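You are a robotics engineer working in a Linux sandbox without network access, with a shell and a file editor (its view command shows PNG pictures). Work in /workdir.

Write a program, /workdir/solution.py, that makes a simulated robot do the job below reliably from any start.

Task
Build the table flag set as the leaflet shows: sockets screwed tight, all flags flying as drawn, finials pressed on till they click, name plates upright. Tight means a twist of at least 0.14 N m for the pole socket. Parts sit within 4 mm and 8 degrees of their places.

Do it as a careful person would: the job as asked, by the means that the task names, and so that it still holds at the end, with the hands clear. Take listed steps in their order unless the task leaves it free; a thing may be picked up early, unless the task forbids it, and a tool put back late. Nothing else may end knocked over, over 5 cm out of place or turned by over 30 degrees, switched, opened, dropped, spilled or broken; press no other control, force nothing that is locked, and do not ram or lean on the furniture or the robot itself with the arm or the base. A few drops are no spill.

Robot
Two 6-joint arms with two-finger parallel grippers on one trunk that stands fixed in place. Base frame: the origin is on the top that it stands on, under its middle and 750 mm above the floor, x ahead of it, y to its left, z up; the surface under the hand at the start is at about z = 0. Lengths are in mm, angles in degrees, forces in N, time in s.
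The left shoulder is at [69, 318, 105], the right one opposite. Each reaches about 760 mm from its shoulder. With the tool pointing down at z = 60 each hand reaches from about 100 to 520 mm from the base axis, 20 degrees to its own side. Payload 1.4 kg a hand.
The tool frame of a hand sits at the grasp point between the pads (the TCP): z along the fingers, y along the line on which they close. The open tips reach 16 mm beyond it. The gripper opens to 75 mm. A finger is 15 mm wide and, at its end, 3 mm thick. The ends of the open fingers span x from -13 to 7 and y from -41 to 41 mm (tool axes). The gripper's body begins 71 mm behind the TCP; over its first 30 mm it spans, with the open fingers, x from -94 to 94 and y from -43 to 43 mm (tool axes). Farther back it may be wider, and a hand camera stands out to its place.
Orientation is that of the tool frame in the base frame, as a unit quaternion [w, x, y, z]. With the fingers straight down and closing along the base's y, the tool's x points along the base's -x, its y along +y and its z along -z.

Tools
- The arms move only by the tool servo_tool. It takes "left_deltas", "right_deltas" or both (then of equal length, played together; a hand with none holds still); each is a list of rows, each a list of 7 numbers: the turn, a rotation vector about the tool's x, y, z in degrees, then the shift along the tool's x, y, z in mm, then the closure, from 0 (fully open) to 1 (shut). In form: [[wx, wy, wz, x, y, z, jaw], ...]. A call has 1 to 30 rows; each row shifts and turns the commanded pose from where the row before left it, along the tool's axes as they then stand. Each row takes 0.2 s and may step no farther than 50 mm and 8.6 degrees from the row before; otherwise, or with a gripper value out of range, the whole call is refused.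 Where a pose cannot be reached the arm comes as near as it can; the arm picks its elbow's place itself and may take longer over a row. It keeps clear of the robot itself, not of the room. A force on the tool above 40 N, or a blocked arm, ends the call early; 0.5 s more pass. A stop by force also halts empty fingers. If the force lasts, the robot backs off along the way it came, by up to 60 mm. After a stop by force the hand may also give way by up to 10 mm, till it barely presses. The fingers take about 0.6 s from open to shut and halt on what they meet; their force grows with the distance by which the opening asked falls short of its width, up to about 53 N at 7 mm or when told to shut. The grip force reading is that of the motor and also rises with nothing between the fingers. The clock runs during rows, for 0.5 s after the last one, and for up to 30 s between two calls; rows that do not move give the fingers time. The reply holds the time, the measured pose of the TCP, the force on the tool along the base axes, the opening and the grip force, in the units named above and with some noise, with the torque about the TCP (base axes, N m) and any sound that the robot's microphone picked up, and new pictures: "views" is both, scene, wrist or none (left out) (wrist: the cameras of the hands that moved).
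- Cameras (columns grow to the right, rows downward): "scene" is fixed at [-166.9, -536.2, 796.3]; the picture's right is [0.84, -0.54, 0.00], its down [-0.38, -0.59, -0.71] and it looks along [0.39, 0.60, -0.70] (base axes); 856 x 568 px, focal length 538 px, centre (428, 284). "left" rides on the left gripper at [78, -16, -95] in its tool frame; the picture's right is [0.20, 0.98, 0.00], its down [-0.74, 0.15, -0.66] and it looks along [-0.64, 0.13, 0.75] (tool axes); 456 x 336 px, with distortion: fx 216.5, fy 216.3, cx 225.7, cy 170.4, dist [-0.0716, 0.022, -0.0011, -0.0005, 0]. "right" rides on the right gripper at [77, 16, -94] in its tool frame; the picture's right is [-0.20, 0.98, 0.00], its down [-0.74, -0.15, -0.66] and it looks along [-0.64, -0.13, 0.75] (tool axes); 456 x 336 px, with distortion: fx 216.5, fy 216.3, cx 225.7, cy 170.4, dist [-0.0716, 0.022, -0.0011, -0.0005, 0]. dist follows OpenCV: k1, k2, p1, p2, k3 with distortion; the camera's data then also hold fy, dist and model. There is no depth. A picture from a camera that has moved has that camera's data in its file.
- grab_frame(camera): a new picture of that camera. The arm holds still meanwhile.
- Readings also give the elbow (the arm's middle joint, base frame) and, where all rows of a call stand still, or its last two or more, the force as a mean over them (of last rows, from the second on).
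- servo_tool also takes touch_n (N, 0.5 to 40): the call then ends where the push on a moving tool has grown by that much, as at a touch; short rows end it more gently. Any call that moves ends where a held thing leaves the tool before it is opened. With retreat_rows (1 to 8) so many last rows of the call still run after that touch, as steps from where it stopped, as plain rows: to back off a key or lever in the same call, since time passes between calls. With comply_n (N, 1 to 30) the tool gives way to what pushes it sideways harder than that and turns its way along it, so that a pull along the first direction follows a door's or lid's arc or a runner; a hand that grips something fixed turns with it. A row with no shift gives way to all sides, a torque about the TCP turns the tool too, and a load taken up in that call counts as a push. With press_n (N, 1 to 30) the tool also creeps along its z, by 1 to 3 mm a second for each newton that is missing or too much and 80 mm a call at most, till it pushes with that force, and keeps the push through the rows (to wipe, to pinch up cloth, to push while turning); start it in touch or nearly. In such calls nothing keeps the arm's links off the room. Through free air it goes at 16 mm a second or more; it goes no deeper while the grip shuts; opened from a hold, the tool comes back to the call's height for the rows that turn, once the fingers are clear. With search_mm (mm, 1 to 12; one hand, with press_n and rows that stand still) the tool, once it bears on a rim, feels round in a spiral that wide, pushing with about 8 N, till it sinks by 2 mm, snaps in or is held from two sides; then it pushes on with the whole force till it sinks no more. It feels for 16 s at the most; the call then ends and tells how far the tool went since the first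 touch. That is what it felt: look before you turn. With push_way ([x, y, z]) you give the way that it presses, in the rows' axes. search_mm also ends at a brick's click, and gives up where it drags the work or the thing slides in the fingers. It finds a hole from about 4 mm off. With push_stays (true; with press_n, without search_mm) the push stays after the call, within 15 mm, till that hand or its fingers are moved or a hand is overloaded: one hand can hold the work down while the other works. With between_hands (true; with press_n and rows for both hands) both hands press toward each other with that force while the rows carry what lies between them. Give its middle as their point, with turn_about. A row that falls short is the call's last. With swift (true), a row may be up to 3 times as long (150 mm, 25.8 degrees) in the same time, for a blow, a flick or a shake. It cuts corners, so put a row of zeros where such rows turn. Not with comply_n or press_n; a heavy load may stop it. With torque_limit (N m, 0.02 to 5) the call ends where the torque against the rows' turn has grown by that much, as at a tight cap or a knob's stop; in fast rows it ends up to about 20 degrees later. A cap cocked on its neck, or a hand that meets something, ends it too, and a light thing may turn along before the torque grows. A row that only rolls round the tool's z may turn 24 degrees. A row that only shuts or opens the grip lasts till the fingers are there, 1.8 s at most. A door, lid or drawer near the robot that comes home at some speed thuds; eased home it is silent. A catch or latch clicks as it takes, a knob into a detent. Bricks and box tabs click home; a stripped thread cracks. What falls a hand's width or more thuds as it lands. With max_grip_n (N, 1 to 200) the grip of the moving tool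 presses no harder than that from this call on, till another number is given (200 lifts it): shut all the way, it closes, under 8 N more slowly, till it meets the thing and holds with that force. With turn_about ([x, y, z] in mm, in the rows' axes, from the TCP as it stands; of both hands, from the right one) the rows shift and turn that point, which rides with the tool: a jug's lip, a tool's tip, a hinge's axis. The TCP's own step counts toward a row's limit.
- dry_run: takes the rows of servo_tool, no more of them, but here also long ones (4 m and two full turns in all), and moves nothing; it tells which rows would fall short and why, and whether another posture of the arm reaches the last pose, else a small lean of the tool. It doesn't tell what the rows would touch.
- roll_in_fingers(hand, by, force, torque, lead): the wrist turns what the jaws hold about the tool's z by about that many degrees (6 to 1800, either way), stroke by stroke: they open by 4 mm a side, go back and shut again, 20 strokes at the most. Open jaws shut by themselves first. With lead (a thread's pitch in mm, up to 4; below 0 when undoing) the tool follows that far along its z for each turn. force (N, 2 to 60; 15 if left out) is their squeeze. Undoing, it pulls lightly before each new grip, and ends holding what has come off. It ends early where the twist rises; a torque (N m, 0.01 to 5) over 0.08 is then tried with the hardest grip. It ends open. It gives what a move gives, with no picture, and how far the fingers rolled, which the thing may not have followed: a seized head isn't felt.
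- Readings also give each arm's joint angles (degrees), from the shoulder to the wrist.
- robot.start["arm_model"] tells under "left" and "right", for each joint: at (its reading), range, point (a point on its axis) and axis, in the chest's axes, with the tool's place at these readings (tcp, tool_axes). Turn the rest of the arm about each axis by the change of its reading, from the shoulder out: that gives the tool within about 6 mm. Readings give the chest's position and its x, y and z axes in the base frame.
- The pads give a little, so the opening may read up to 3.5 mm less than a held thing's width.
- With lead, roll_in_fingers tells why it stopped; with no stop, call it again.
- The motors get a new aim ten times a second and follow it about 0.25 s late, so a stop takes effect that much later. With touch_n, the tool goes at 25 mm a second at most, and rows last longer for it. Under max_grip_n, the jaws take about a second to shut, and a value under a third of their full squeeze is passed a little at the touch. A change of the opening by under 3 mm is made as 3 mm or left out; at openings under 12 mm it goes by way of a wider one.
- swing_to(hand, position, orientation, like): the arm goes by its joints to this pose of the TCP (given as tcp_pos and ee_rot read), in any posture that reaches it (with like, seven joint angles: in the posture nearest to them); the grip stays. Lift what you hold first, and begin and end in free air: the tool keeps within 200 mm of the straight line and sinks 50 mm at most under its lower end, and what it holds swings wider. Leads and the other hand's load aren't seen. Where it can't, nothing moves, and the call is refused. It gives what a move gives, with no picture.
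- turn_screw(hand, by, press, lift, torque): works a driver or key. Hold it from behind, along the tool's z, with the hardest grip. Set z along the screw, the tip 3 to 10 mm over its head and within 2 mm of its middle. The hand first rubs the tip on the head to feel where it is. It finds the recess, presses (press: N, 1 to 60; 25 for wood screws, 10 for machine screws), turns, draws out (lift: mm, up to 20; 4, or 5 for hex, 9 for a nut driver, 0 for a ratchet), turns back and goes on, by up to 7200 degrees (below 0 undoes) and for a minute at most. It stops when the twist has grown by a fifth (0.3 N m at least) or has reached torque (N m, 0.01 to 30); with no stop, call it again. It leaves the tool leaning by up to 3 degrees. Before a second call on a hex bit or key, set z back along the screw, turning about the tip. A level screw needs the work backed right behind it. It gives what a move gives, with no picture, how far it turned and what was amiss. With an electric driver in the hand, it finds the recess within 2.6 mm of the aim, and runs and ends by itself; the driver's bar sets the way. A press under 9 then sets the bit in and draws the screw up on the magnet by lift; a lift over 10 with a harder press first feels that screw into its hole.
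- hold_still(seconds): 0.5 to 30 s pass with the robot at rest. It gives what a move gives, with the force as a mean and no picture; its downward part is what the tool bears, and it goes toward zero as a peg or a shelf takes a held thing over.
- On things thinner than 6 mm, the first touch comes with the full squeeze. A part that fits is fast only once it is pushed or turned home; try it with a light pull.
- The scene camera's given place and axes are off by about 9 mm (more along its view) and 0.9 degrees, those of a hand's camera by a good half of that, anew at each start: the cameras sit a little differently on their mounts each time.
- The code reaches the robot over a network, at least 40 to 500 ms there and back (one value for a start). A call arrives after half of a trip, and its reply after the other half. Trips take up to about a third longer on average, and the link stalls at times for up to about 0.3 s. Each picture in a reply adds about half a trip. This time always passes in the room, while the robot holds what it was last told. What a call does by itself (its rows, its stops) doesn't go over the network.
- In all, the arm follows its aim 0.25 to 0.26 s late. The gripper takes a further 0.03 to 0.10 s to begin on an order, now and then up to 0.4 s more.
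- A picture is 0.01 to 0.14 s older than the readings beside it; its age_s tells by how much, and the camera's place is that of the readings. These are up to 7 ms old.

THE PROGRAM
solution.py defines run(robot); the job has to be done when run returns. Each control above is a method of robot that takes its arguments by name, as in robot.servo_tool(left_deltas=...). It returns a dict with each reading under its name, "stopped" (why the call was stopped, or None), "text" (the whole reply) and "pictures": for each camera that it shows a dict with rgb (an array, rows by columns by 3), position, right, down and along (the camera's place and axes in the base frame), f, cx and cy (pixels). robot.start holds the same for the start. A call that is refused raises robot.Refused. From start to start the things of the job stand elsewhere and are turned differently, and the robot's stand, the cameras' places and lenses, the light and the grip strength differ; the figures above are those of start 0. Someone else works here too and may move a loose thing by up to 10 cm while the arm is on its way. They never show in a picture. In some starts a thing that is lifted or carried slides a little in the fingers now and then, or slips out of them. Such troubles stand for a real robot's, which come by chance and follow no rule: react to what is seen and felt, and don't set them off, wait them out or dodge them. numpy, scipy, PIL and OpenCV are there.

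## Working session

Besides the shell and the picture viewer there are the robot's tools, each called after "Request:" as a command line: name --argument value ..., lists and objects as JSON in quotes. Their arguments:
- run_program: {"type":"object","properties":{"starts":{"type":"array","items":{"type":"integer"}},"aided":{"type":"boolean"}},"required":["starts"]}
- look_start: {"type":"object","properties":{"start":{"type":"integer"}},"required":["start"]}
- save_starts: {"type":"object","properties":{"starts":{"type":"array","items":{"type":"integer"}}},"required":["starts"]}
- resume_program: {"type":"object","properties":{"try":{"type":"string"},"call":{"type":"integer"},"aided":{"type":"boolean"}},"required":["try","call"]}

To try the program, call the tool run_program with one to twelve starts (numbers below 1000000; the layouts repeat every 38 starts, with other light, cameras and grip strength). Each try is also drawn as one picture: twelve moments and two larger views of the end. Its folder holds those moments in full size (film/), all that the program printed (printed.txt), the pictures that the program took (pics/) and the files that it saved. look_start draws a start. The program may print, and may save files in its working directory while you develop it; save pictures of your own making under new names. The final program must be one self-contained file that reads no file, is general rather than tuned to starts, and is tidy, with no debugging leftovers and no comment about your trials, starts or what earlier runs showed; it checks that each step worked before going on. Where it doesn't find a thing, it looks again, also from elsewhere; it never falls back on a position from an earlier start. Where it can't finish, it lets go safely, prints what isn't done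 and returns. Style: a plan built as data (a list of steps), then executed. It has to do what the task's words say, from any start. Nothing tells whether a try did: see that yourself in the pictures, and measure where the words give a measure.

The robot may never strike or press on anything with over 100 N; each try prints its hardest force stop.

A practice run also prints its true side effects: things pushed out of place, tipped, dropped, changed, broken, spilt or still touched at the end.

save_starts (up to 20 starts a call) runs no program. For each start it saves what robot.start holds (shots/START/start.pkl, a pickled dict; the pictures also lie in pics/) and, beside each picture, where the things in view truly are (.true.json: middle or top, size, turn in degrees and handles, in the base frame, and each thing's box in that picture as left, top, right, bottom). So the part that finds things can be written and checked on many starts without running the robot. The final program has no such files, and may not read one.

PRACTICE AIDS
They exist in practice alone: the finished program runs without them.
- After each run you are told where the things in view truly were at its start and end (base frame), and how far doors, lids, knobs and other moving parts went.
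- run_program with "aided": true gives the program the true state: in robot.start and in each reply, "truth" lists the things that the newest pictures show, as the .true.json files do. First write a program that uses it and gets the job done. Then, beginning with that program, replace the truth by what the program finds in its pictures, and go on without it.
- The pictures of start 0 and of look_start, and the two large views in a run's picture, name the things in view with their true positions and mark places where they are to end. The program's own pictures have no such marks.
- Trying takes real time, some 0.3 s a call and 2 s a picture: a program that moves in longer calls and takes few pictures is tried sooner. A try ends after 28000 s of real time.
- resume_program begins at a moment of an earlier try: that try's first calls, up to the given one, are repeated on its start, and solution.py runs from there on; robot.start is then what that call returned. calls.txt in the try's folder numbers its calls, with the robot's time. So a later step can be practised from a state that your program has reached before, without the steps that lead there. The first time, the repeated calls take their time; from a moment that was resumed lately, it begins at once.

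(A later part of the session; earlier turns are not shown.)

```bash
cd /workdir; python -c "
from truth import *
import numpy as np
for s in range(38):
    T=things(s)
    b=[t for t in T if t['name']=='flag set base']
    f=[(t['name'][:2],t['centre'],t['yaw'],t['tilt']) for t in T if 'flag' in t['name'] and 'pole' not in t['name'] and 'base' not in t['name']]
    p=[t['centre'][:2] for t in T if t['name']=='flag pole']
    n=[(t['name'][:1],t['centre'][:2],t['yaw']) for t in T if 'plate' in t['name']]
    fm=lambda c:','.join('%d'%v for v in c)
    print(s,'B',fm(b[0]['centre'][:2]) if b else None,int(b[0]['yaw']) if b else '','P',fm(min(p)) if p else '','F',' '.join(f'{a}({fm(c)}|{int(y)},{t})' for a,c,y,t in f),'N',' '.join(f'{a}({fm(c)}|{int(y)})' for a,c,y in n[:1]))
"
```

```text
0 B 219,100 -174 P 238,465 F ch(247,-346,4|-171,90) of(239,-163,12|-144,90) ge(376,-219,12|120,90) N c(298,-285|0)
1 B 275,12 -11 P 288,365 F ch(410,-263,12|-45,90) of(252,-185,9|-121,91) ge(348,-252,37|-90,1) N c(348,-385|0)
2 B 268,-5 -62 P 288,365 F ch(435,-152,8|-105,90) of(249,-225,9|-36,91) ge(425,-286,12|-154,89) N c(348,-385|0)
3 B 250,-97 -167 P 241,265 F ch(358,-352,37|-90,1) of(386,-248,8|-88,90) ge(266,-392,12|170,90) N c(298,-485|0)
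4 B 318,-200 -90 P 288,165 F ch(457,-472,13|93,89) of(277,-469,12|129,90) ge(346,-450,37|-91,1) N c(343,-582|-1)
5 B 269,95 176 P 288,365 F ch(438,-270,12|88,90) of(303,-262,37|-106,1) ge(209,-170,6|-154,92) N c(340,-385|-1)
6 B 285,109 -2 P 288,365 F ch(431,-426,9|94,90) of(286,-239,37|-82,1) ge(347,-287,37|63,1) N c(334,-388|-7)
7 B 281,-149 178 P 288,165 F ch(446,-571,8|90,91) of(92,-460,4|45,90) ge(320,-466,37|66,1) N c(315,-578|-15)
8 B 277,-59 177 P 288,365 F ch(422,-216,37|-4,2) of(380,-431,4|-8,90) ge(333,-231,37|-96,1) fl(329,-274,21|-96,0) N c(320,-363|-6)
9 B 249,-44 -164 P 235,315 F ch(338,-279,37|-75,1) of(192,-239,9|50,89) ge(299,-301,37|-87,1) N c(305,-433|3)
10 B 268,-21 -28 P 288,365 F ch(425,-344,12|102,90) of(311,-284,12|79,90) ge(348,-252,37|-90,1) N c(348,-385|0)
11 B 259,-106 175 P 288,165 F ch(429,-438,12|-122,90) of(284,-421,37|-80,1) ge(234,-343,4|-127,90) N c(348,-585|0)
12 B 314,-47 1 P 288,365 F ch(469,-216,13|117,90) of(204,-203,8|-123,98) ge(386,-271,12|-160,90) N c(336,-379|-4)
13 B 267,0 -111 P 288,365 F ch(426,-152,8|-57,90) of(288,-252,37|-90,1) ge(348,-252,37|-90,1) fl(348,-295,21|-90,0) N c(348,-385|0)
14 B 280,-13 139 P 288,365 F ch(339,-253,12|-52,90) of(286,-246,37|101,1) ge(463,-352,13|-115,90) N c(361,-382|1)
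15 B 323,47 -90 P 288,415 F ch(419,-171,37|-13,2) of(256,-194,9|-23,91) ge(348,-202,37|-90,1) fl(348,-245,21|-90,0) N c(348,-335|0)
16 B 273,97 -91 P 238,465 F ch(371,-163,37|-30,2) of(229,-222,12|53,90) ge(174,-185,8|45,89) N c(298,-285|0)
17 B 295,50 -179 P 288,365 F ch(420,-218,37|30,2) of(260,-231,13|-49,98) ge(348,-252,37|-90,1) N c(348,-385|0)
18 B 318,9 -168 P 288,365 F ch(472,-322,13|-127,88) of(308,-306,16|-179,90) ge(348,-252,37|-89,1) N c(348,-385|0)
19 B 241,30 178 P 238,365 F ch(411,-222,13|93,89) of(205,-222,9|-52,91) ge(411,-353,13|112,90) N c(298,-385|0)
20 B 319,53 149 P 288,415 F ch(238,-210,12|111,90) of(324,-404,8|111,90) ge(420,-225,12|-67,90) fl(337,-240,21|-87,0) N c(342,-330|3)
21 B 298,22 -40 P 288,365 F ch(471,-187,14|-55,97) of(260,-240,12|-5,90) ge(316,-232,37|-95,1) fl(312,-275,21|-95,0) N c(304,-364|-5)
22 B 275,2 -136 P 288,365 F ch(437,-245,16|-107,90) of(288,-252,37|-90,1) ge(387,-253,14|141,90) N c(348,-385|0)
23 B 348,-198 82 P 288,165 F ch(408,-452,37|-90,1) of(338,-444,37|-52,1) ge(443,-419,9|-94,90) N c(348,-585|0)
24 B 259,138 11 P 288,565 F ch(131,-78,4|71,90) of(293,-30,37|-91,1) ge(403,-29,12|156,90) N c(349,-165|-1)
25 B 250,120 -155 P 238,465 F ch(206,-112,37|147,2) of(330,-300,29|3,1) ge(221,-184,12|-59,90) N c(292,-272|8)
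26 B 299,36 -175 P 288,415 F ch(231,-155,9|-162,90) of(287,-227,12|-148,90) ge(348,-202,37|-90,1) fl(348,-245,21|-90,0) N c(348,-335|0)
27 B 321,54 -164 P 295,365 F ch(378,-152,8|-87,90) of(419,-311,12|-72,90) ge(348,-252,37|-90,1) fl(348,-295,21|-90,0) N c(348,-385|0)
28 B 318,0 -90 P 288,365 F ch(411,-174,10|28,85) of(269,-229,37|-87,1) ge(349,-252,37|-91,1) fl(349,-296,21|-91,0) N c(348,-385|-1)
29 B 295,-56 -148 P 289,322 F ch(430,-391,12|-86,90) of(300,-338,12|-74,90) ge(348,-302,37|-90,1) fl(348,-345,21|-90,0) N c(348,-435|0)
30 B 290,116 1 P 288,415 F ch(337,-215,37|67,1) of(387,-216,37|79,1) ge(450,-276,13|-85,90) N c(340,-333|-4)
31 B 318,0 -90 P 292,371 F ch(433,-375,10|76,98) of(246,-259,9|-41,91) ge(343,-253,37|-92,1) fl(342,-296,21|-92,0) N c(340,-386|-2)
32 B 278,0 -18 P 288,365 F ch(461,-308,13|-122,90) of(197,-173,4|4,90) ge(349,-254,37|-90,1) fl(349,-297,21|-90,0) N c(349,-387|0)
33 B 282,36 15 P 288,415 F ch(431,-302,12|-97,90) of(303,-202,12|-142,90) ge(451,-129,9|88,90) fl(348,-245,21|-90,0) N c(348,-335|0)
34 B 316,24 12 P 288,415 F ch(415,-273,37|-4,2) of(412,-106,34|55,7) ge(328,-205,37|-88,1) fl(329,-248,21|-88,0) N c(333,-338|2)
35 B 274,27 28 P 288,365 F ch(441,-197,9|-74,90) of(271,-271,12|87,90) ge(358,-252,37|-138,1) fl(343,-288,21|-92,0) N c(340,-378|-2)
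36 B 259,25 -10 P 238,365 F ch(352,-257,16|139,89) of(277,-309,15|-8,90) ge(279,-267,16|164,90) N c(283,-385|-8)
37 B 318,0 -90 P 288,365 F ch(452,-119,4|-110,90) of(288,-252,37|-90,1) ge(348,-252,37|-90,1) N c(348,-385|0)
```

```bash
cd /workdir; python show.py v/a.png 3 1.0 runs/003_start0/x_{leaf3,leaf4,base1,sock1,sock2,fin1,pole1,flags2,plate1}.png
```

```text
(no output)
```

View /workdir/v/a.png

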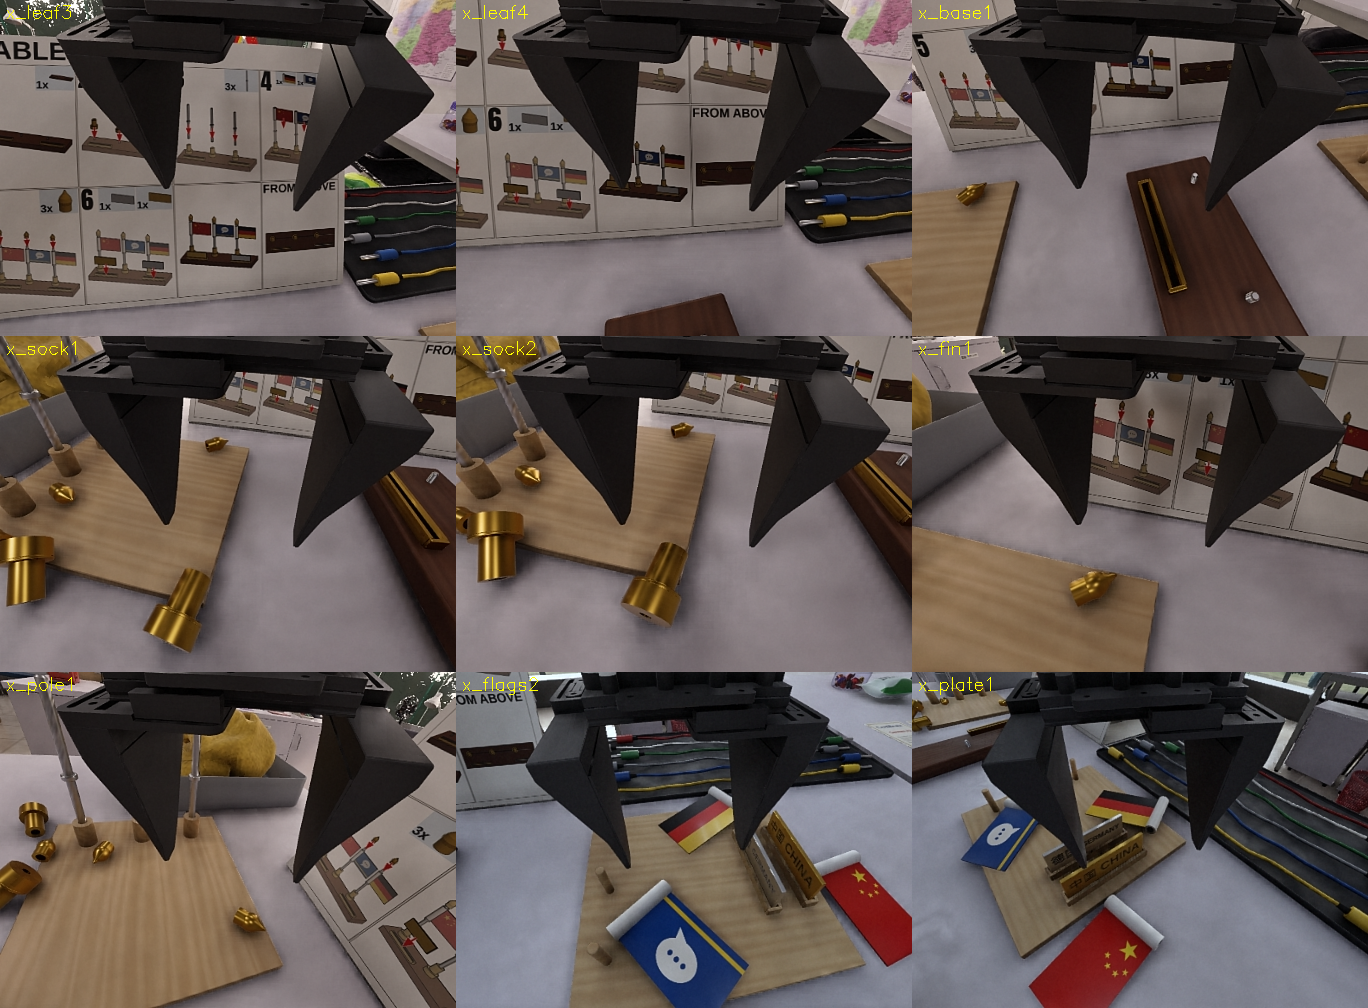

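```bash
cd /workdir; cat > t1.py <<'E'
from dv import *
from mont import mont
ims=[]
for run in ('004_start0','004_start16'):
  cal=pickle.load(open(f'v/cal_{run}.pkl','rb'))
  for h in ('left','right'):
    a=cal[h]; print(run,h,a['mp'],a['camp'],a['camr'],a['off'],a['basep'],a['baser'],a['flex'],a['dir'])
    if run!='004_start0': continue
    V=[v for v in views(run,cal) if v['h']==h]
    im=np.median([v['rgb'] for v in V],0)[...,::-1]
    im=(255*np.clip(im/130,0,1)**.8).astype(np.uint8)
    s=3; big=cv2.resize(im,None,fx=s,fy=s,interpolation=cv2.INTER_CUBIC)
    v=dict(P=a['mp']+a['camp'],R=rmat(a['camr'])@a['mR'])
    for sg in (1,-1):
        for X in ([7,37.5,16],[-6,37.5,16],[7,40.5,16],[-6,40.5,16],[7,37.5,0],[7,37.5,-20],[7,37.5,-40],[7,37.5,-60],[-21,37.5,0],[-35,37.5,-17],[-47,37.5,-38],[-90,37.5,-48],[7,44.5,-7],[7,54.5,-40],[7,60.5,-60]):
            u=(proj(v,np.array(X)*[1,sg,1.])+.5)*s-.5; cv2.circle(big,tuple(np.round(u).astype(int)),2,(0,255,0),-1)
    ims.append(cv2.rotate(big[100*s:],cv2.ROTATE_180))
cv2.imwrite('v/a.png',mont(ims,1))
E
python t1.py
```

```text
004_start0 left [ 77.22 -16.47 -94.83] [-5.85  1.42  1.9 ] [ 0.13 -0.02 -0.06] [-0.38 -0.02 -0.55 -2.31 -1.14 -0.64] [-0.07 -0.68  0.38] [-0.22  0.01] [0.   0.07 0.24 0.2  1.31 0.72] [-0.13 -0.05 -0.02 -0.03 -0.02 -0.01]
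004_start0 right [ 77.19  15.86 -94.44] [10.05  2.61 -8.35] [ 0.07 -0.01 -0.1 ] [ 0.27  0.21  0.18 -1.73  1.1  -0.95] [ 0.02  0.68 -0.37] [ 0.12 -0.03] [ 0.    0.08  0.05  0.26  1.26 -0.33] [-0.16 -0.07 -0.01 -0.01 -0.07 -0.03]
004_start16 left [ 77.59 -16.02 -94.13] [-1.6  -0.27  6.66] [-0.14 -0.05  0.16] [-0.73  0.22 -0.63  3.48 -0.61  2.37] [-0.36 -2.21 -0.49] [-0.38  0.16] [ 0.    0.09  0.12 -0.01  1.21  0.2 ] [-0.15 -0.09 -0.02 -0.05 -0.03 -0.04]
004_start16 right [ 77.75  16.25 -95.05] [-2.73 -1.95  5.49] [-0.41 -0.13 -0.03] [-0.85  0.7  -0.18  4.48 -0.6  -1.37] [0.32 2.21 0.51] [ 0.53 -0.18] [ 0.    0.06  0.13  0.2   0.99 -0.29] [-0.14 -0.03 -0.02 -0.02 -0.04 -0.03]
```

View /workdir/v/a.png

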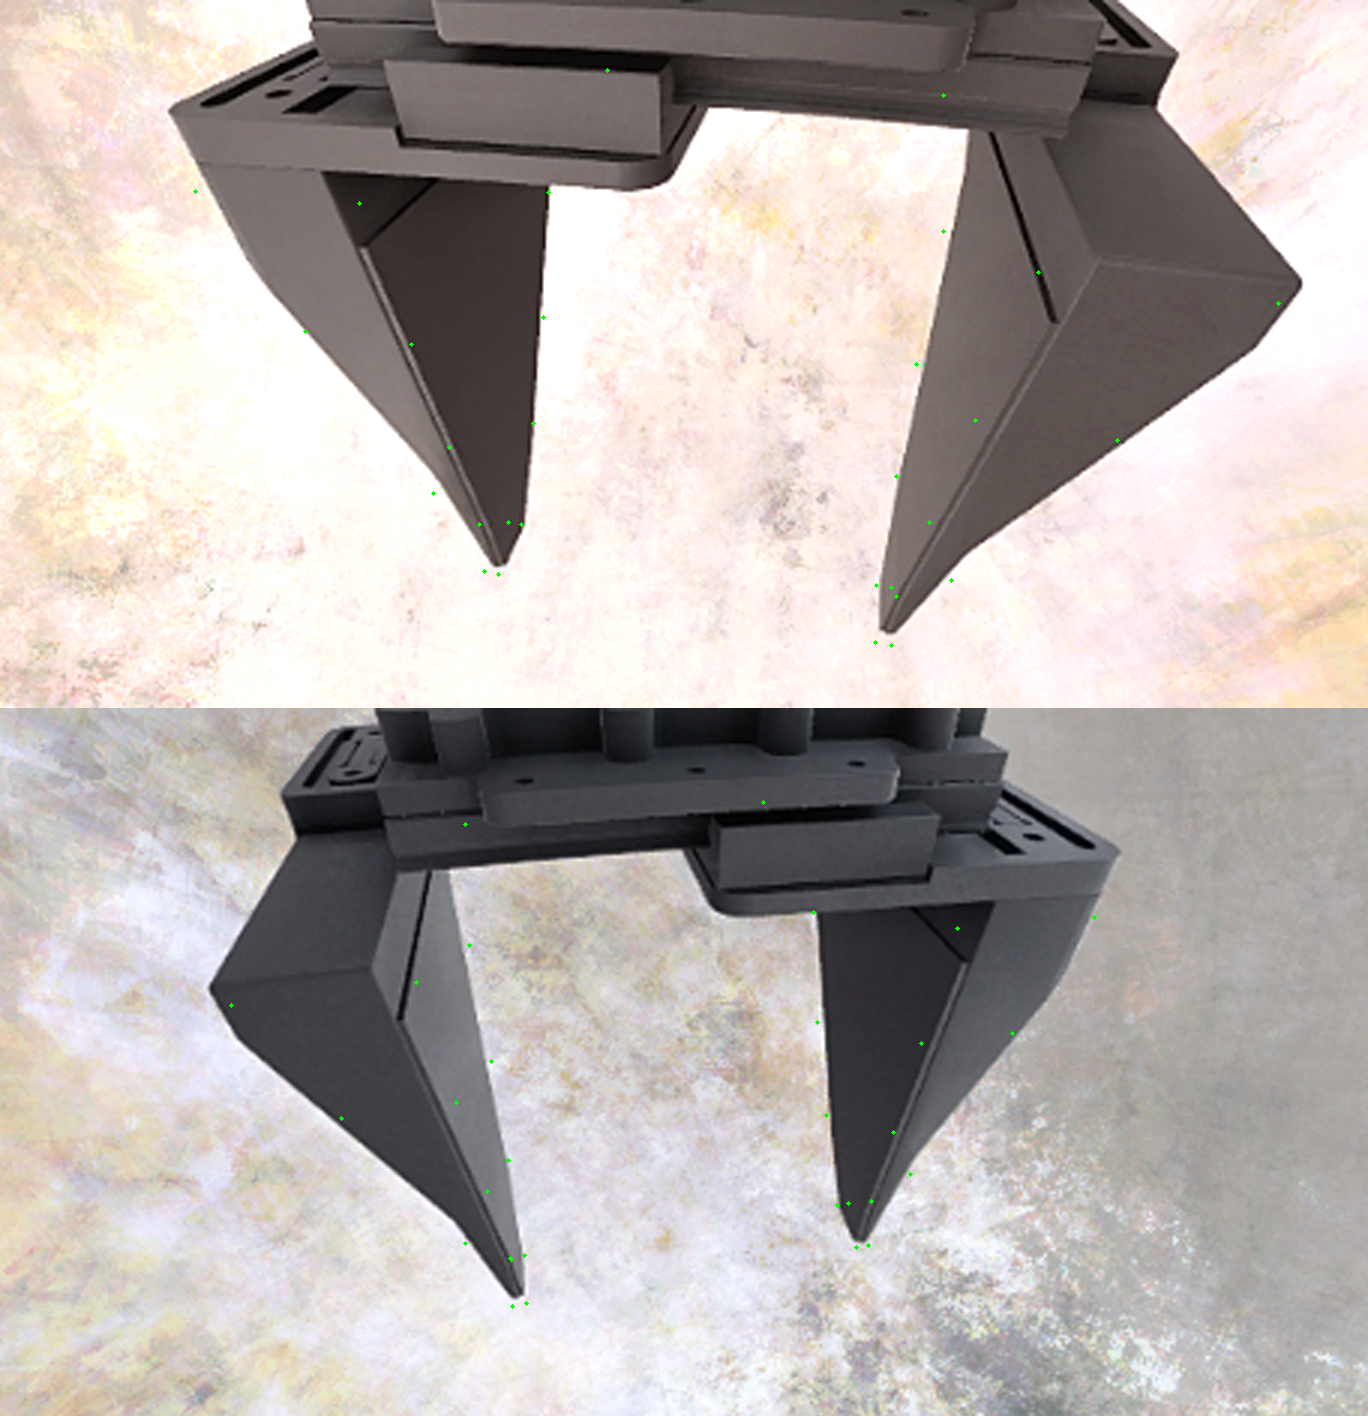

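```bash
cd /workdir; python stiff.py | cut -c1-150; cat > t2.py <<'E'
import pickle,numpy as np
from kin import *
from truth import things
np.set_printoptions(precision=1,suppress=True,linewidth=170)
for s in range(38):
    st=pickle.load(open(f'shots/{s}/start.pkl','rb')); o=[]
    for h in SIDE:
        q=canon(h,st[h+'_joint angles']); p,R=fk(h,q); o.append((np.round(p),round(q[0]),round(float(np.linalg.norm(p-st[h+'_tcp_pos'])),1)))
    P=np.array([t['centre'][:2] for t in things(s) if t['name']=='flag pole'])
    c=st['pictures']['scene']
    if s%3==0: print(s,*o[0],*o[1],P[0] if len(P) else None,np.round(c['position']))
print(st.keys(), st['pictures']['left'].keys()); print(st['text'][:1500])
E
python t2.py
```

```text
004_start0 left 49
   1 K,c,g [49.66 -0.04  0.  ] res 0.571 | err~dir,c,g [-0.18  0.12  0.  ] res 0.18 tau std 0.61
   2 K,c,g [-3.52 -0.05  0.02] res 0.305 | err~dir,c,g [-0.39 -0.24  0.02] res 0.31 tau std 0.31
   3 K,c,g [64.76 -0.4   0.1 ] res 0.729 | err~dir,c,g [-0.41  0.39 -0.1 ] res 0.32 tau std 0.93
   4 K,c,g [-1.82 -0.03  0.07] res 0.602 | err~dir,c,g [-0.57 -0.13  0.42] res 0.37 tau std 0.60
   5 K,c,g [ 4.36  0.01 -0.08] res 0.139 | err~dir,c,g [-0.44  0.2  -0.19] res 0.29 tau std 0.15
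   6 K,c,g [ 4.94 -0.06 -2.2 ] res 0.118 | err~dir,c,g [-0.34  0.11 -2.19] res 0.29 tau std 0.13
004_start0 right 49
   1 K,c,g [33.16 -0.19  0.  ] res 0.465 | err~dir,c,g [-0.22  0.21  0.  ] res 0.37 tau std 0.53
   2 K,c,g [-3.3   0.05  0.01] res 0.590 | err~dir,c,g [-0.4   0.18  0.  ] res 0.28 tau std 0.59
   3 K,c,g [66.33  1.85 -0.3 ] res 0.775 | err~dir,c,g [-0.47 -0.94  0.14] res 0.45 tau std 1.09
   4 K,c,g [-6.98 -0.16  0.23] res 0.768 | err~dir,c,g [-0.43  0.2  -0.11] res 0.39 tau std 0.77
   5 K,c,g [ 0.41  0.02 -0.41] res 0.205 | err~dir,c,g [-0.48  0.19  0.9 ] res 0.32 tau std 0.21
   6 K,c,g [ 3.09 -0.02  1.29] res 0.151 | err~dir,c,g [-0.42  0.28 -4.17] res 0.30 tau std 0.16
004_start16 left 49
   1 K,c,g [14.33 -0.03  0.  ] res 0.404 | err~dir,c,g [-0.25 -0.01  0.  ] res 0.25 tau std 0.41
   2 K,c,g [ 5.71 -0.    0.01] res 0.423 | err~dir,c,g [-0.34  0.13 -0.03] res 0.27 tau std 0.42
   3 K,c,g [82.09 -1.39  0.22] res 0.484 | err~dir,c,g [-0.49  0.06  0.02] res 0.32 tau std 0.94
   4 K,c,g [-6.05  0.16 -0.25] res 0.513 | err~dir,c,g [-0.66  0.01  0.12] res 0.38 tau std 0.53
   5 K,c,g [1.9  0.02 0.12] res 0.196 | err~dir,c,g [-0.53 -0.04  0.65] res 0.28 tau std 0.20
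   6 K,c,g [3.31 0.01 0.2 ] res 0.119 | err~dir,c,g [-0.4  -0.06  0.7 ] res 0.32 tau std 0.12
004_start16 right 49
   1 K,c,g [27.32  0.11  0.  ] res 0.379 | err~dir,c,g [-0.21 -0.06  0.  ] res 0.21 tau std 0.40
   2 K,c,g [21.55  0.2  -0.02] res 0.452 | err~dir,c,g [-0.45 -0.33  0.05] res 0.23 tau std 0.49
   3 K,c,g [83.57 -2.49  0.36] res 0.400 | err~dir,c,g [-0.47  1.26 -0.16] res 0.26 tau std 0.88
   4 K,c,g [-2.7  -0.62  0.65] res 0.470 | err~dir,c,g [-0.63 -0.4   0.29] res 0.30 tau std 0.49
   5 K,c,g [ 1.57 -0.04 -0.12] res 0.269 | err~dir,c,g [-0.48 -0.22  1.07] res 0.34 tau std 0.27
   6 K,c,g [5.13 0.04 1.03] res 0.094 | err~dir,c,g [-0.46 -0.12 -0.45] res 0.23 tau std 0.11
0 [188. 630. 113.] 62 0.3 [ 398. -295.  122.] 0 0.3 [238. 465.] [-167. -536.  796.]
3 [399. 295. 123.] 0 0.3 [ 396. -295.  118.] 0 0.4 [241. 265.] [-135. -829. 1114.]
6 [397. 295. 115.] 0 0.4 [ 398. -295.  121.] 0 0.4 [288. 365.] [ -19. -240. 1063.]
9 [397. 296. 132.] 0 0.4 [ 398. -295.  131.] 0 0.1 [235. 315.] [-112. -720. 1150.]
12 [399. 294. 115.] 0 0.3 [ 398. -295.  121.] 0 0.3 [288. 365.] [-365. -737.  956.]
15 [191. 626. 121.] 62 0.6 [ 399. -295.  122.] 0 0.4 [288. 415.] [-302. -964. 1362.]
18 [398. 295. 114.] 0 0.3 [ 401. -295.  120.] 0 0.2 [288. 365.] [-418. -894. 1373.]
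21 [191. 528. 120.] 53 0.4 [ 396. -294.  123.] 0 0.4 [288. 365.] [-262. -782.  929.]
24 [185. 625. 115.] 62 0.3 [ 398. -296.  121.] 0 0.4 [288. 565.] [ -34. -347.  924.]
27 [188. 526. 131.] 53 0.3 [ 400. -295.  120.] 0 0.4 [295. 365.] [ -90. -718. 1118.]
30 [399. 295. 111.] 0 0.4 [ 399. -294.  120.] 0 0.4 [288. 415.] [-293. -581.  466.]
33 [204. 624. 121.] 60 0.2 [ 399. -295.  121.] 0 0.2 [288. 415.] [-650. 1130. 1249.]
36 [396. 295. 116.] 0 0.4 [ 398. -295.  121.] 0 0.2 [238. 365.] [-274. -512.  672.]
dict_keys(['stopped', 'text', 'clock', 'left_tcp_pos', 'left_ee_rot', 'left_wrist_force', 'left_wrist_torque', 'left_gripper_width', 'left_grasp_force', 'left_joint angles', 'left_elbow', 'right_tcp_pos', 'right_ee_rot', 'right_wrist_force', 'right_wrist_torque', 'right_gripper_width', 'right_grasp_force', 'right_joint angles', 'right_elbow', 'chest position', 'chest axes', 'pictures', 'arm_model']) dict_keys(['position', 'right', 'down', 'along', 'f', 'cx', 'cy', 'fy', 'dist', 'model', 'age_s', 'rgb'])
clock: 0.0
left_tcp_pos: [397.3, 294.7, 120.2]
left_ee_rot: [-0.005, -0.001, 1.0, -0.004]
left_wrist_force: [0.2, -0.8, 0.0]
left_wrist_torque: [0.0, -0.04, 0.02]
left_gripper_width: 75.0
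left_grasp_force: 0.1
left_joint angles: [0.5, 25.2, 0.0, 75.0, 80.5, 89.5, 0.6]
left_elbow: [192.0, 299.1, 343.9]
right_tcp_pos: [394.4, -295.5, 125.7]
right_ee_rot: [-0.017, 0.003, 1.0, 0.005]
right_wrist_force: [0.6, 0.2, 0.3]
right_wrist_torque: [-0.03, -0.02, 0.01]
right_gripper_width: 75.0
right_grasp_force: 0.0
right_joint angles: [0.4, 25.9, 0.0, 72.9, 83.2, 89.4, 0.7]
right_elbow: [195.0, -298.8, 343.0]
chest position: [-0.0, 0.1, 105.0]
chest axes: [[1.0, 0.0, 0.0], [0.0, 1.0, 0.0], [0.0, 0.0, 1.0]]
```

```bash
cd /workdir; python show.py v/a.png 4 0.4 shots/{1,3,4,7,8,12,13,18,24,25,34,36}/pics/000_scene.png
```

```text
(no output)
```

View /workdir/v/a.png

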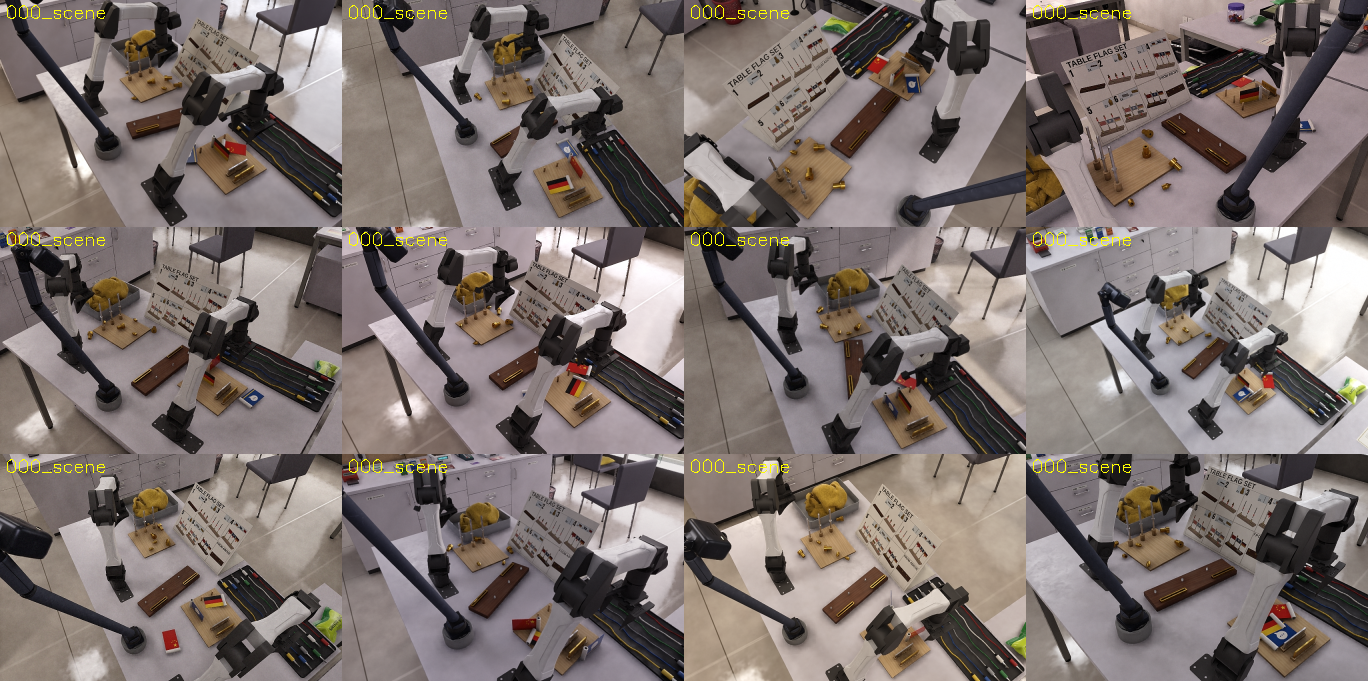

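```bash
mkdir -p /workdir/src /workdir/old; cd /workdir; mv e1.py e2.py e3.py e4.py e5.py stiff.py t1.py t2.py old/
cat > src/a_geometry.py <<'E'
import itertools
from dataclasses import dataclass

import cv2
import numpy as np
from scipy import sparse
from scipy.spatial import ConvexHull
from scipy.spatial.transform import Rotation

cv2.setNumThreads(1)
X, Y, Z = 0, 1, 2
UP = np.array([0.0, 0.0, 1.0])


class Trouble(Exception):
    """An attempt went wrong in a way that a fresh look and another attempt may mend."""


# ---------------------------------------------------------------- poses
# Poses are 4 x 4 matrices, in mm and degrees; these helpers also take stacks of them.

def pose(rotation=np.eye(3), position=(0, 0, 0)):
    rotation, position = np.asarray(rotation, float), np.asarray(position, float)
    out = np.zeros(np.broadcast_shapes(rotation.shape[:-2], position.shape[:-1]) + (4, 4))
    out[..., :3, :3], out[..., :3, 3], out[..., 3, 3] = rotation, position, 1
    return out


def shift(x=0.0, y=0.0, z=0.0):
    return pose(position=np.stack(np.broadcast_arrays(x, y, z), -1))


def turn(axis, degrees):
    angle = np.radians(degrees)
    i, j = (axis + 1) % 3, (axis + 2) % 3
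    out = np.zeros(np.shape(angle) + (4, 4))
    out[..., i, i] = out[..., j, j] = np.cos(angle)
    out[..., j, i], out[..., i, j] = np.sin(angle), -np.sin(angle)
    out[..., axis, axis] = out[..., 3, 3] = 1
    return out


def twist(vector):
    """The pose made of a shift and a rotation vector."""
    vector = np.asarray(vector, float)
    return pose(Rotation.from_rotvec(vector[..., 3:], degrees=True).as_matrix(), vector[..., :3])


def untwist(T):
    return np.concatenate([T[..., :3, 3], Rotation.from_matrix(T[..., :3, :3]).as_rotvec(degrees=True)], -1)


def inverse(T):
    back = np.swapaxes(T[..., :3, :3], -1, -2)
    return pose(back, -(back @ T[..., :3, 3:])[..., 0])


def carry(T, points):
    """Points of a pose's own frame, in the frame that the pose is given in."""
    return np.asarray(points, float) @ np.swapaxes(T[..., :3, :3], -1, -2) + T[..., None, :3, 3]


def nudge(T, vector):
    """The pose shifted along the outer axes and turned about them, round its own origin."""
    step = twist(vector)
    return pose(step[..., :3, :3] @ T[..., :3, :3], T[..., :3, 3] + step[..., :3, 3])


def offset(T, origin):
    """The nudge that leads from origin to T."""
    return untwist(pose(T[..., :3, :3] @ np.swapaxes(origin[..., :3, :3], -1, -2), T[..., :3, 3] - origin[..., :3, 3]))


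def length(vector):
    return np.linalg.norm(vector, axis=-1)


def unit(vector):
    return vector / np.maximum(length(vector), 1e-9)[..., None]


def wrap(degrees):
    return (degrees + 180) % 360 - 180


def heading(T, axis=X):
    return np.degrees(np.arctan2(T[..., 1, axis], T[..., 0, axis]))


def lean(T):
    """The angle between a pose's z and the vertical."""
    return np.degrees(np.arccos(np.clip(T[..., 2, 2], -1, 1)))


def grid(*axes):
    """Every combination of the given values, as one flat array per axis."""
    return [a.ravel() for a in np.meshgrid(*axes, indexing="ij")]


# ---------------------------------------------------------------- kinematics

SIDES = {"left": 1, "right": -1}
UPPER_ARM, FOREARM, ELBOW_STEP, WRIST = 264.0, 245.0, 60.0, 74.0
JOINT_AXES = (Z, Y, Y, Y, X, Z)
JOINT_STEPS = (shift(z=105), shift(x=20), shift(z=UPPER_ARM), shift(-ELBOW_STEP, 0, FOREARM), shift(z=WRIST), shift())
TOOL = shift(44, 0, 166.3)
JOINT_LOW = np.array([-148, -88, 2, -88, -82, -118.0])
JOINT_HIGH = np.array([148, 118, 175, 88, 82, 118.0])


def links(root, q):
    """The frames of the six links and of the tool, for joint angles q."""
    q, frames, T = np.asarray(q, float), [], root
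    for k in range(6):
        T = T @ JOINT_STEPS[k] @ turn(JOINT_AXES[k], q[..., k])
        frames.append(T)
    return np.stack(frames + [T @ TOOL], -3)


def solve_joints(root, tool):
    """The joint angles that give a tool pose, elbow up; NaN where it is too far."""
    T = inverse(root @ JOINT_STEPS[0]) @ tool @ inverse(TOOL)
    swing = np.arctan2(T[..., 1, 3], T[..., 0, 3])
    T = turn(Z, -np.degrees(swing)) @ T
    pitch = (np.arctan2(T[..., 0, 2], T[..., 2, 2]) + 1) % (2 * np.pi) - 1
    out = T[..., 0, 3] - JOINT_STEPS[1][0, 3] - WRIST * np.sin(pitch)
    up = T[..., 2, 3] - WRIST * np.cos(pitch)
    a, b = UPPER_ARM, np.hypot(FOREARM, ELBOW_STEP)
    cosine = (out ** 2 + up ** 2 - a ** 2 - b ** 2) / (2 * a * b)
    bend = np.arccos(np.where(np.abs(cosine) < 0.985, cosine, np.nan))
    shoulder = np.arctan2(out, up) - np.arctan2(b * np.sin(bend), a + b * np.cos(bend))
    elbow = bend + np.arctan2(ELBOW_STEP, FOREARM)
    return np.degrees(np.stack([swing, shoulder, elbow, pitch - shoulder - elbow,
                                -np.arcsin(np.clip(T[..., 1, 2], -1, 1)), np.arctan2(T[..., 1, 0], T[..., 1, 1])], -1))


def joint_torques(frames, points, force):
    """The torques (N m) that a force at a point puts on the six joints."""
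    axes = np.stack([frames[..., k, :3, axis] for k, axis in enumerate(JOINT_AXES)], -2)
    return (np.cross(points[..., None, :] - frames[..., :6, :3, 3], force) * axes).sum(-1) / 1000


def weight_torques(q):
    frames = links(np.eye(4), q)
    masses = ((1, 1.3, (0, 0, 132)), (2, 0.95, (-30, 0, 122)), (3, 0.46, (0, 0, 37)), (4, 0.35, (0, 0, 0)), (5, 0.75, (5, 0, 65)))
    return sum(joint_torques(frames, carry(frames[..., link, :, :], [middle])[..., 0, :], -9.81 * mass * UP) * (np.arange(6) <= link)
               for link, mass, middle in masses)
E
cat > src/b_shapes.py <<'E'


# ---------------------------------------------------------------- shapes

class Solid:
    """A convex piece of a thing, with the colour that the cameras should see on it."""

    def __init__(self, corners, colour=None):
        self.corners, self.colour = np.asarray(corners, float), colour
        planes = ConvexHull(self.corners).equations
        self.planes = planes[np.unique(planes.round(3), axis=0, return_index=True)[1]]
        self.low, self.high = self.corners.min(0), self.corners.max(0)
        self.middle = (self.low + self.high) / 2
        self.radius = length(self.corners - self.middle).max()

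    def distance(self, points):
        """The distance of points from the piece, a little short near its edges; below 0 inside."""
        return (points @ self.planes[:, :3].T + self.planes[:, 3]).max(-1)

    def entry(self, eye, rays):
        """How far along each ray the piece begins; infinite where the ray misses it."""
        rate = rays @ self.planes[:, :3].T
        reach = -(self.planes[:, :3] @ eye + self.planes[:, 3]) / np.where(np.abs(rate) < 1e-9, 1e-9, rate)
        first, last = np.where(rate < 0, reach, 0).max(-1), np.where(rate < 0, np.inf, reach).min(-1)
        return np.where(first < last, first, np.inf)

    def balls(self):
        """Spheres (x, y, z, radius) that fill the piece's box."""
        half = (self.high - self.low) / 2
        radius = half.min()
        spans = [np.linspace(-h + radius, h - radius, int(np.ceil(2 * (h - radius) / max(1.5 * radius, 9) - 0.2)) + 1) for h in half]
        centres = np.column_stack(grid(*spans)) + self.middle
        return np.column_stack([centres, np.full(len(centres), radius)])


def box(xs, ys, zs, colour=None):
    return Solid(np.column_stack(grid(xs, ys, zs)), colour)


def lathe(profile, colour=None, at=(0, 0)):
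    """A round piece from (height, radius) pairs."""
    angles = np.radians(np.arange(0, 360, 20))
    return Solid([(at[0] + 1.01 * r * np.cos(a), at[1] + 1.01 * r * np.sin(a), z) for z, r in profile for a in angles], colour)


def ball_row(start, end, count):
    return np.linspace(start, end, count)


# A finger's cross-sections in tool axes: z, front x, back x, thickness.
FINGER = np.array([(15.5, 6.5, -6, 2.5), (0, 7, -21, 5.5), (-17, 7, -35, 11), (-38, 7, -47, 17), (-48, 7, -90, 20), (-60, 7, -92, 23)])
OPENING = 75.0


def finger_piece(first, last, side):
    return Solid([(x, side * y, z) for z, front, back, thick in FINGER[[first, last]] for x in (front, back) for y in (0, thick)], "grip")
E
cat > src/d_vision.py <<'E'


# ---------------------------------------------------------------- pictures

FOCAL, CENTRE, FRAME = 240.0, np.array([279.5, 205.5]), (560, 412)


def straighten(picture):
    """A hand camera's picture without its distortion, and which of its pixels are real."""
    lens = np.array([[picture["f"], 0, picture["cx"]], [0, picture.get("fy", picture["f"]), picture["cy"]], [0, 0, 1]])
    ideal = np.array([[FOCAL, 0, CENTRE[0]], [0, FOCAL, CENTRE[1]], [0, 0, 1]])
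    u, v = cv2.initUndistortRectifyMap(lens, np.array(picture.get("dist", [0.0] * 5)), None, ideal, FRAME, cv2.CV_32FC1)
    rgb = np.ascontiguousarray(picture["rgb"])
    real = (u > 1) & (u < rgb.shape[1] - 2) & (v > 1) & (v < rgb.shape[0] - 2)
    return cv2.remap(rgb, u, v, cv2.INTER_CUBIC, borderMode=cv2.BORDER_REPLICATE), real


def sample(image, pixels):
    """The image's values at pixels (rows x columns x 2), 0 outside it."""
    return cv2.remap(image, pixels.astype(np.float32), None, cv2.INTER_LINEAR)


def to_pixels(points):
    return points[..., :2] / np.maximum(points[..., 2:], 1e-3) * FOCAL + CENTRE


def to_rays(pixels):
    return np.concatenate([(pixels - CENTRE) / FOCAL, np.ones(pixels.shape[:-1] + (1,))], -1)


@dataclass
class Outline:
    """Points on a thing's outline in one view, and the picture's edges that lie across each."""
    points: np.ndarray
    pixels: np.ndarray
    normals: np.ndarray
    piece: np.ndarray
    edges: np.ndarray = None
    strengths: np.ndarray = None


def trace(solids, T, view, blockers):
    """The part of the outline of solids at pose T that the view can show."""
    to_camera = inverse(view.camera) @ T
    found = []
    for index, solid in enumerate(solids):
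        corners = carry(to_camera, solid.corners)
        if solid.colour is None or corners[:, 2].max() < 25:
            continue
        if corners[:, 2].min() < 20:
            corners = clip_near(corners)
        ring = corners[cv2.convexHull(to_pixels(corners).astype(np.float32), returnPoints=False)[:, 0]]
        flat = to_pixels(ring)
        sides = np.roll(flat, -1, 0) - flat
        ends = np.cumsum(length(sides))
        along = np.arange(0.7, ends[-1], np.clip(ends[-1] / 60, 1.5, 7))
        side = np.searchsorted(ends, along)
        share = (1 - (ends[side] - along) / length(sides[side]))[:, None]
        pixels = flat[side] + share * sides[side]
        depth = 1 / ((1 - share) / ring[side, 2:] + share / np.roll(ring, -1, 0)[side, 2:])
        found.append(np.column_stack([pixels, depth, unit(sides[side])[:, ::-1] * (1, -1), np.full(len(side), index)]))
    found = np.concatenate(found + [np.zeros((0, 6))])
    found = found[(np.abs(found[:, :2] - CENTRE) < CENTRE - 3).all(1)]
    found = found[view.real[found[:, 1].astype(int), found[:, 0].astype(int)]]
    pixels, depth, normals, piece = found[:, :2], found[:, 2], found[:, 3:5], found[:, 5].astype(int)
    rays = to_rays(np.stack([pixels + 2.5 * normals, pixels - 2.5 * normals, pixels + 0.8 * normals]))
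    keep = np.ones(len(found), bool)
    eye = inverse(to_camera)
    for index, solid in enumerate(solids):
        alike = np.array([other.colour == solid.colour for other in solids])[piece]
        keep &= (solid.entry(eye[:3, 3], rays[2] @ eye[:3, :3].T) >= np.where(alike, np.inf, depth - 0.5)) | (piece == index)
    if keep.any():
        keep &= (view.depth(rays[:2], blockers) > depth - 2).all(0)
    return Outline(carry(eye, rays_at(pixels, depth)[keep]), pixels[keep], normals[keep], piece[keep])


def rays_at(pixels, depth):
    return to_rays(pixels) * depth[:, None]


def clip_near(corners, near=20.0):
    """The corners of what is left of a convex piece beyond the camera's near plane."""
    front, behind = corners[corners[:, 2] >= near][:, None], corners[corners[:, 2] < near][None]
    cuts = front + (behind - front) * (front[..., 2:] - near) / (front[..., 2:] - behind[..., 2:])
    return np.concatenate([front[:, 0], cuts.reshape(-1, 3)])


def find_edges(outline, solids, view, reach):
    """Notes the four likeliest edges across each outline point, weighed by the colours beside them."""
    steps = np.arange(-reach - 3, reach + 3.1, 0.5)
    across = outline.pixels[:, None] + outline.normals[:, None] * steps[:, None]
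    along = outline.normals[:, None, ::-1] * (0.8, -0.8)
    profile = sum(sample(view.rgb, across + k * along).astype(np.float32) for k in (-1, 0, 1)) / 3
    slope = length(profile[:, 7:-5] - profile[:, 5:-7])
    level = length(profile[:, 6:-6]) + 60
    strength = slope / (slope + 0.06 * level)
    colours = np.array([solid.colour or "" for solid in solids])[outline.piece]
    for colour in set(colours) & set(COLOURS):
        rows = colours == colour
        share = sample(view.colour(colour), across[rows])
        inside, outside = np.maximum(share[:, :-12], share[:, 3:-9]), (share[:, 12:] + share[:, 10:-2]) / 2
        strength[rows] *= (0.12 + 0.88 * inside) * (1 - 0.8 * outside)
    before, here, after = slope[:, :-2], slope[:, 1:-1], slope[:, 2:]
    peaks = np.where((here > before) & (here >= after), strength[:, 1:-1], 0)
    places = steps[7:-7] + 0.25 * (before - after) / np.minimum(before + after - 2 * here, -1e-6)
    best = np.argsort(-peaks, 1)[:, :4]
    outline.strengths = np.take_along_axis(peaks, best, 1)
    outline.edges = np.where(outline.strengths > 0, np.take_along_axis(places, best, 1), 0)


def outline_motion(outline, T, view):
    """How far each outline point moves across its edge (pixels) for each part of a nudge of T."""
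    world = carry(T, outline.points)
    local = carry(inverse(view.camera), world)
    pull = np.column_stack([outline.normals, -(outline.normals * local[:, :2]).sum(1) / local[:, 2]])
    pull = (pull * FOCAL / local[:, 2:]) @ view.camera[:3, :3].T
    return np.column_stack([pull, np.radians(np.cross(world - T[:3, 3], pull))])


@dataclass
class Fit:
    pose: np.ndarray
    support: float = 0.0
    count: int = 0
    spread: np.ndarray = None


def fit_outline(solids, start, views, slack, blockers=(), reaches=(6, 3, 2), prior=None, sway=0.6):
    """Moves solids from the start pose till their outline lies on the pictures' edges.

    slack is how far (mm and degrees, outer axes) the pose may be from the prior, sway how far (mm) each camera
    may be from its place. The fit's support is the share of the outline that lies on an edge."""
    T, prior = start, start if prior is None else prior
    weights = np.concatenate([1 / np.asarray(slack, float) ** 2, np.full(3 * len(views), 1 / sway ** 2)])
    state, result = np.zeros(len(weights)), Fit(start, spread=np.asarray(slack, float))
    for reach in reaches:
        rows, edges, strengths = [], [], []
        for k, view in enumerate(views):
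            outline = trace(solids, T, view, blockers)
            if len(outline.points) < 4:
                continue
            find_edges(outline, solids, view, reach + (1 if len(views) > 1 else 0))
            motion = outline_motion(outline, T, view)
            rows.append(np.zeros((len(motion), len(weights))))
            rows[-1][:, :6], rows[-1][:, 6 + 3 * k:9 + 3 * k] = motion, motion[:, :3]
            edges.append(outline.edges)
            strengths.append(outline.strengths)
        if not rows:
            return Fit(T, spread=result.spread)
        rows, edges, strengths = map(np.concatenate, (rows, edges, strengths))
        away = np.concatenate([offset(T, prior), np.zeros(3 * len(views))])
        state[:6] = 0
        for blur in np.geomspace(reach / 1.6, max(0.45, reach / 5), 6):
            belief = strengths * np.exp(-0.5 * ((edges - (rows @ state)[:, None]) / blur) ** 2)
            trust = belief.sum(1) / (belief.sum(1) + 0.15)
            target = (belief * edges).sum(1) / (belief.sum(1) + 1e-9)
            weighted = rows.T * (trust / (1.5 * blur) ** 2)
            normal = weighted @ rows + np.diag(weights)
            state = np.linalg.solve(normal, weighted @ target - weights * away)
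        T = nudge(T, state[:6])
        close = (strengths * np.exp(-0.5 * ((edges - (rows @ state)[:, None]) / 0.8) ** 2)).max(1)
        result = Fit(T, float(np.minimum(close / 0.45, 1).mean()), len(rows), np.sqrt(np.diag(np.linalg.inv(normal))[:6]))
    return result
E
python - <<'E'
import pickle,numpy as np,cv2
from mont import mont
for s in (0,5,9,14,22,30,33):
    st=pickle.load(open(f'shots/{s}/start.pkl','rb'))
    for h in ('left','right'):
        c=st['pictures'][h]; print(s,h,c['f'],c['fy'],c['cx'],c['cy'],c['dist'],np.percentile(c['rgb'].reshape(-1,3),[20,80],axis=0).ravel())
ims=[cv2.rotate(cv2.imread(f'shots/{s}/pics/000_{h}.png'),cv2.ROTATE_180) for s,h in [(1,'left'),(3,'left'),(4,'right'),(5,'left'),(7,'left'),(9,'left'),(12,'left'),(14,'left'),(18,'left'),(24,'right'),(30,'left'),(36,'left')]]
cv2.imwrite('v/a.png',cv2.resize(mont(ims,4),None,fx=.75,fy=.75,interpolation=cv2.INTER_AREA))
E
```

```text
0 left 216.5 216.3 225.7 170.4 [-0.0716  0.022  -0.0011 -0.0005  0.    ] [ 39.  35.  31. 152. 139. 143.]
0 right 216.5 216.3 225.7 170.4 [-0.0716  0.022  -0.0011 -0.0005  0.    ] [ 24.  24.  26. 132. 133. 146.]
5 left 216.5 216.3 225.7 170.4 [-0.0716  0.022  -0.0011 -0.0005  0.    ] [ 39.  32.  28. 137. 115. 109.]
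5 right 216.5 216.3 225.7 170.4 [-0.0716  0.022  -0.0011 -0.0005  0.    ] [ 35.  30.  26. 150. 139. 138.]
9 left 216.5 216.3 225.7 170.4 [-0.0716  0.022  -0.0011 -0.0005  0.    ] [ 74.  63.  42. 183. 158. 140.]
9 right 216.5 216.3 225.7 170.4 [-0.0716  0.022  -0.0011 -0.0005  0.    ] [ 43.  37.  35. 169. 148. 139.]
14 left 216.5 216.3 225.7 170.4 [-0.0716  0.022  -0.0011 -0.0005  0.    ] [ 42.  36.  34. 145. 123. 122.]
14 right 216.5 216.3 225.7 170.4 [-0.0716  0.022  -0.0011 -0.0005  0.    ] [ 29.  23.  23. 136. 124. 129.]
22 left 216.5 216.3 225.7 170.4 [-0.0716  0.022  -0.0011 -0.0005  0.    ] [ 60.  44.  27. 143. 124. 117.]
22 right 216.5 216.3 225.7 170.4 [-0.0716  0.022  -0.0011 -0.0005  0.    ] [ 34.  28.  26. 162. 151. 155.]
30 left 216.5 216.3 225.7 170.4 [-0.0716  0.022  -0.0011 -0.0005  0.    ] [ 48.  42.  40. 150. 143. 146.]
30 right 216.5 216.3 225.7 170.4 [-0.0716  0.022  -0.0011 -0.0005  0.    ] [ 43.  31.  27. 191. 154. 148.]
33 left 216.5 216.3 225.7 170.4 [-0.0716  0.022  -0.0011 -0.0005  0.    ] [ 41.  36.  33. 144. 137. 146.]
33 right 216.5 216.3 225.7 170.4 [-0.0716  0.022  -0.0011 -0.0005  0.    ] [ 25.  22.  23. 132. 123. 132.]
```

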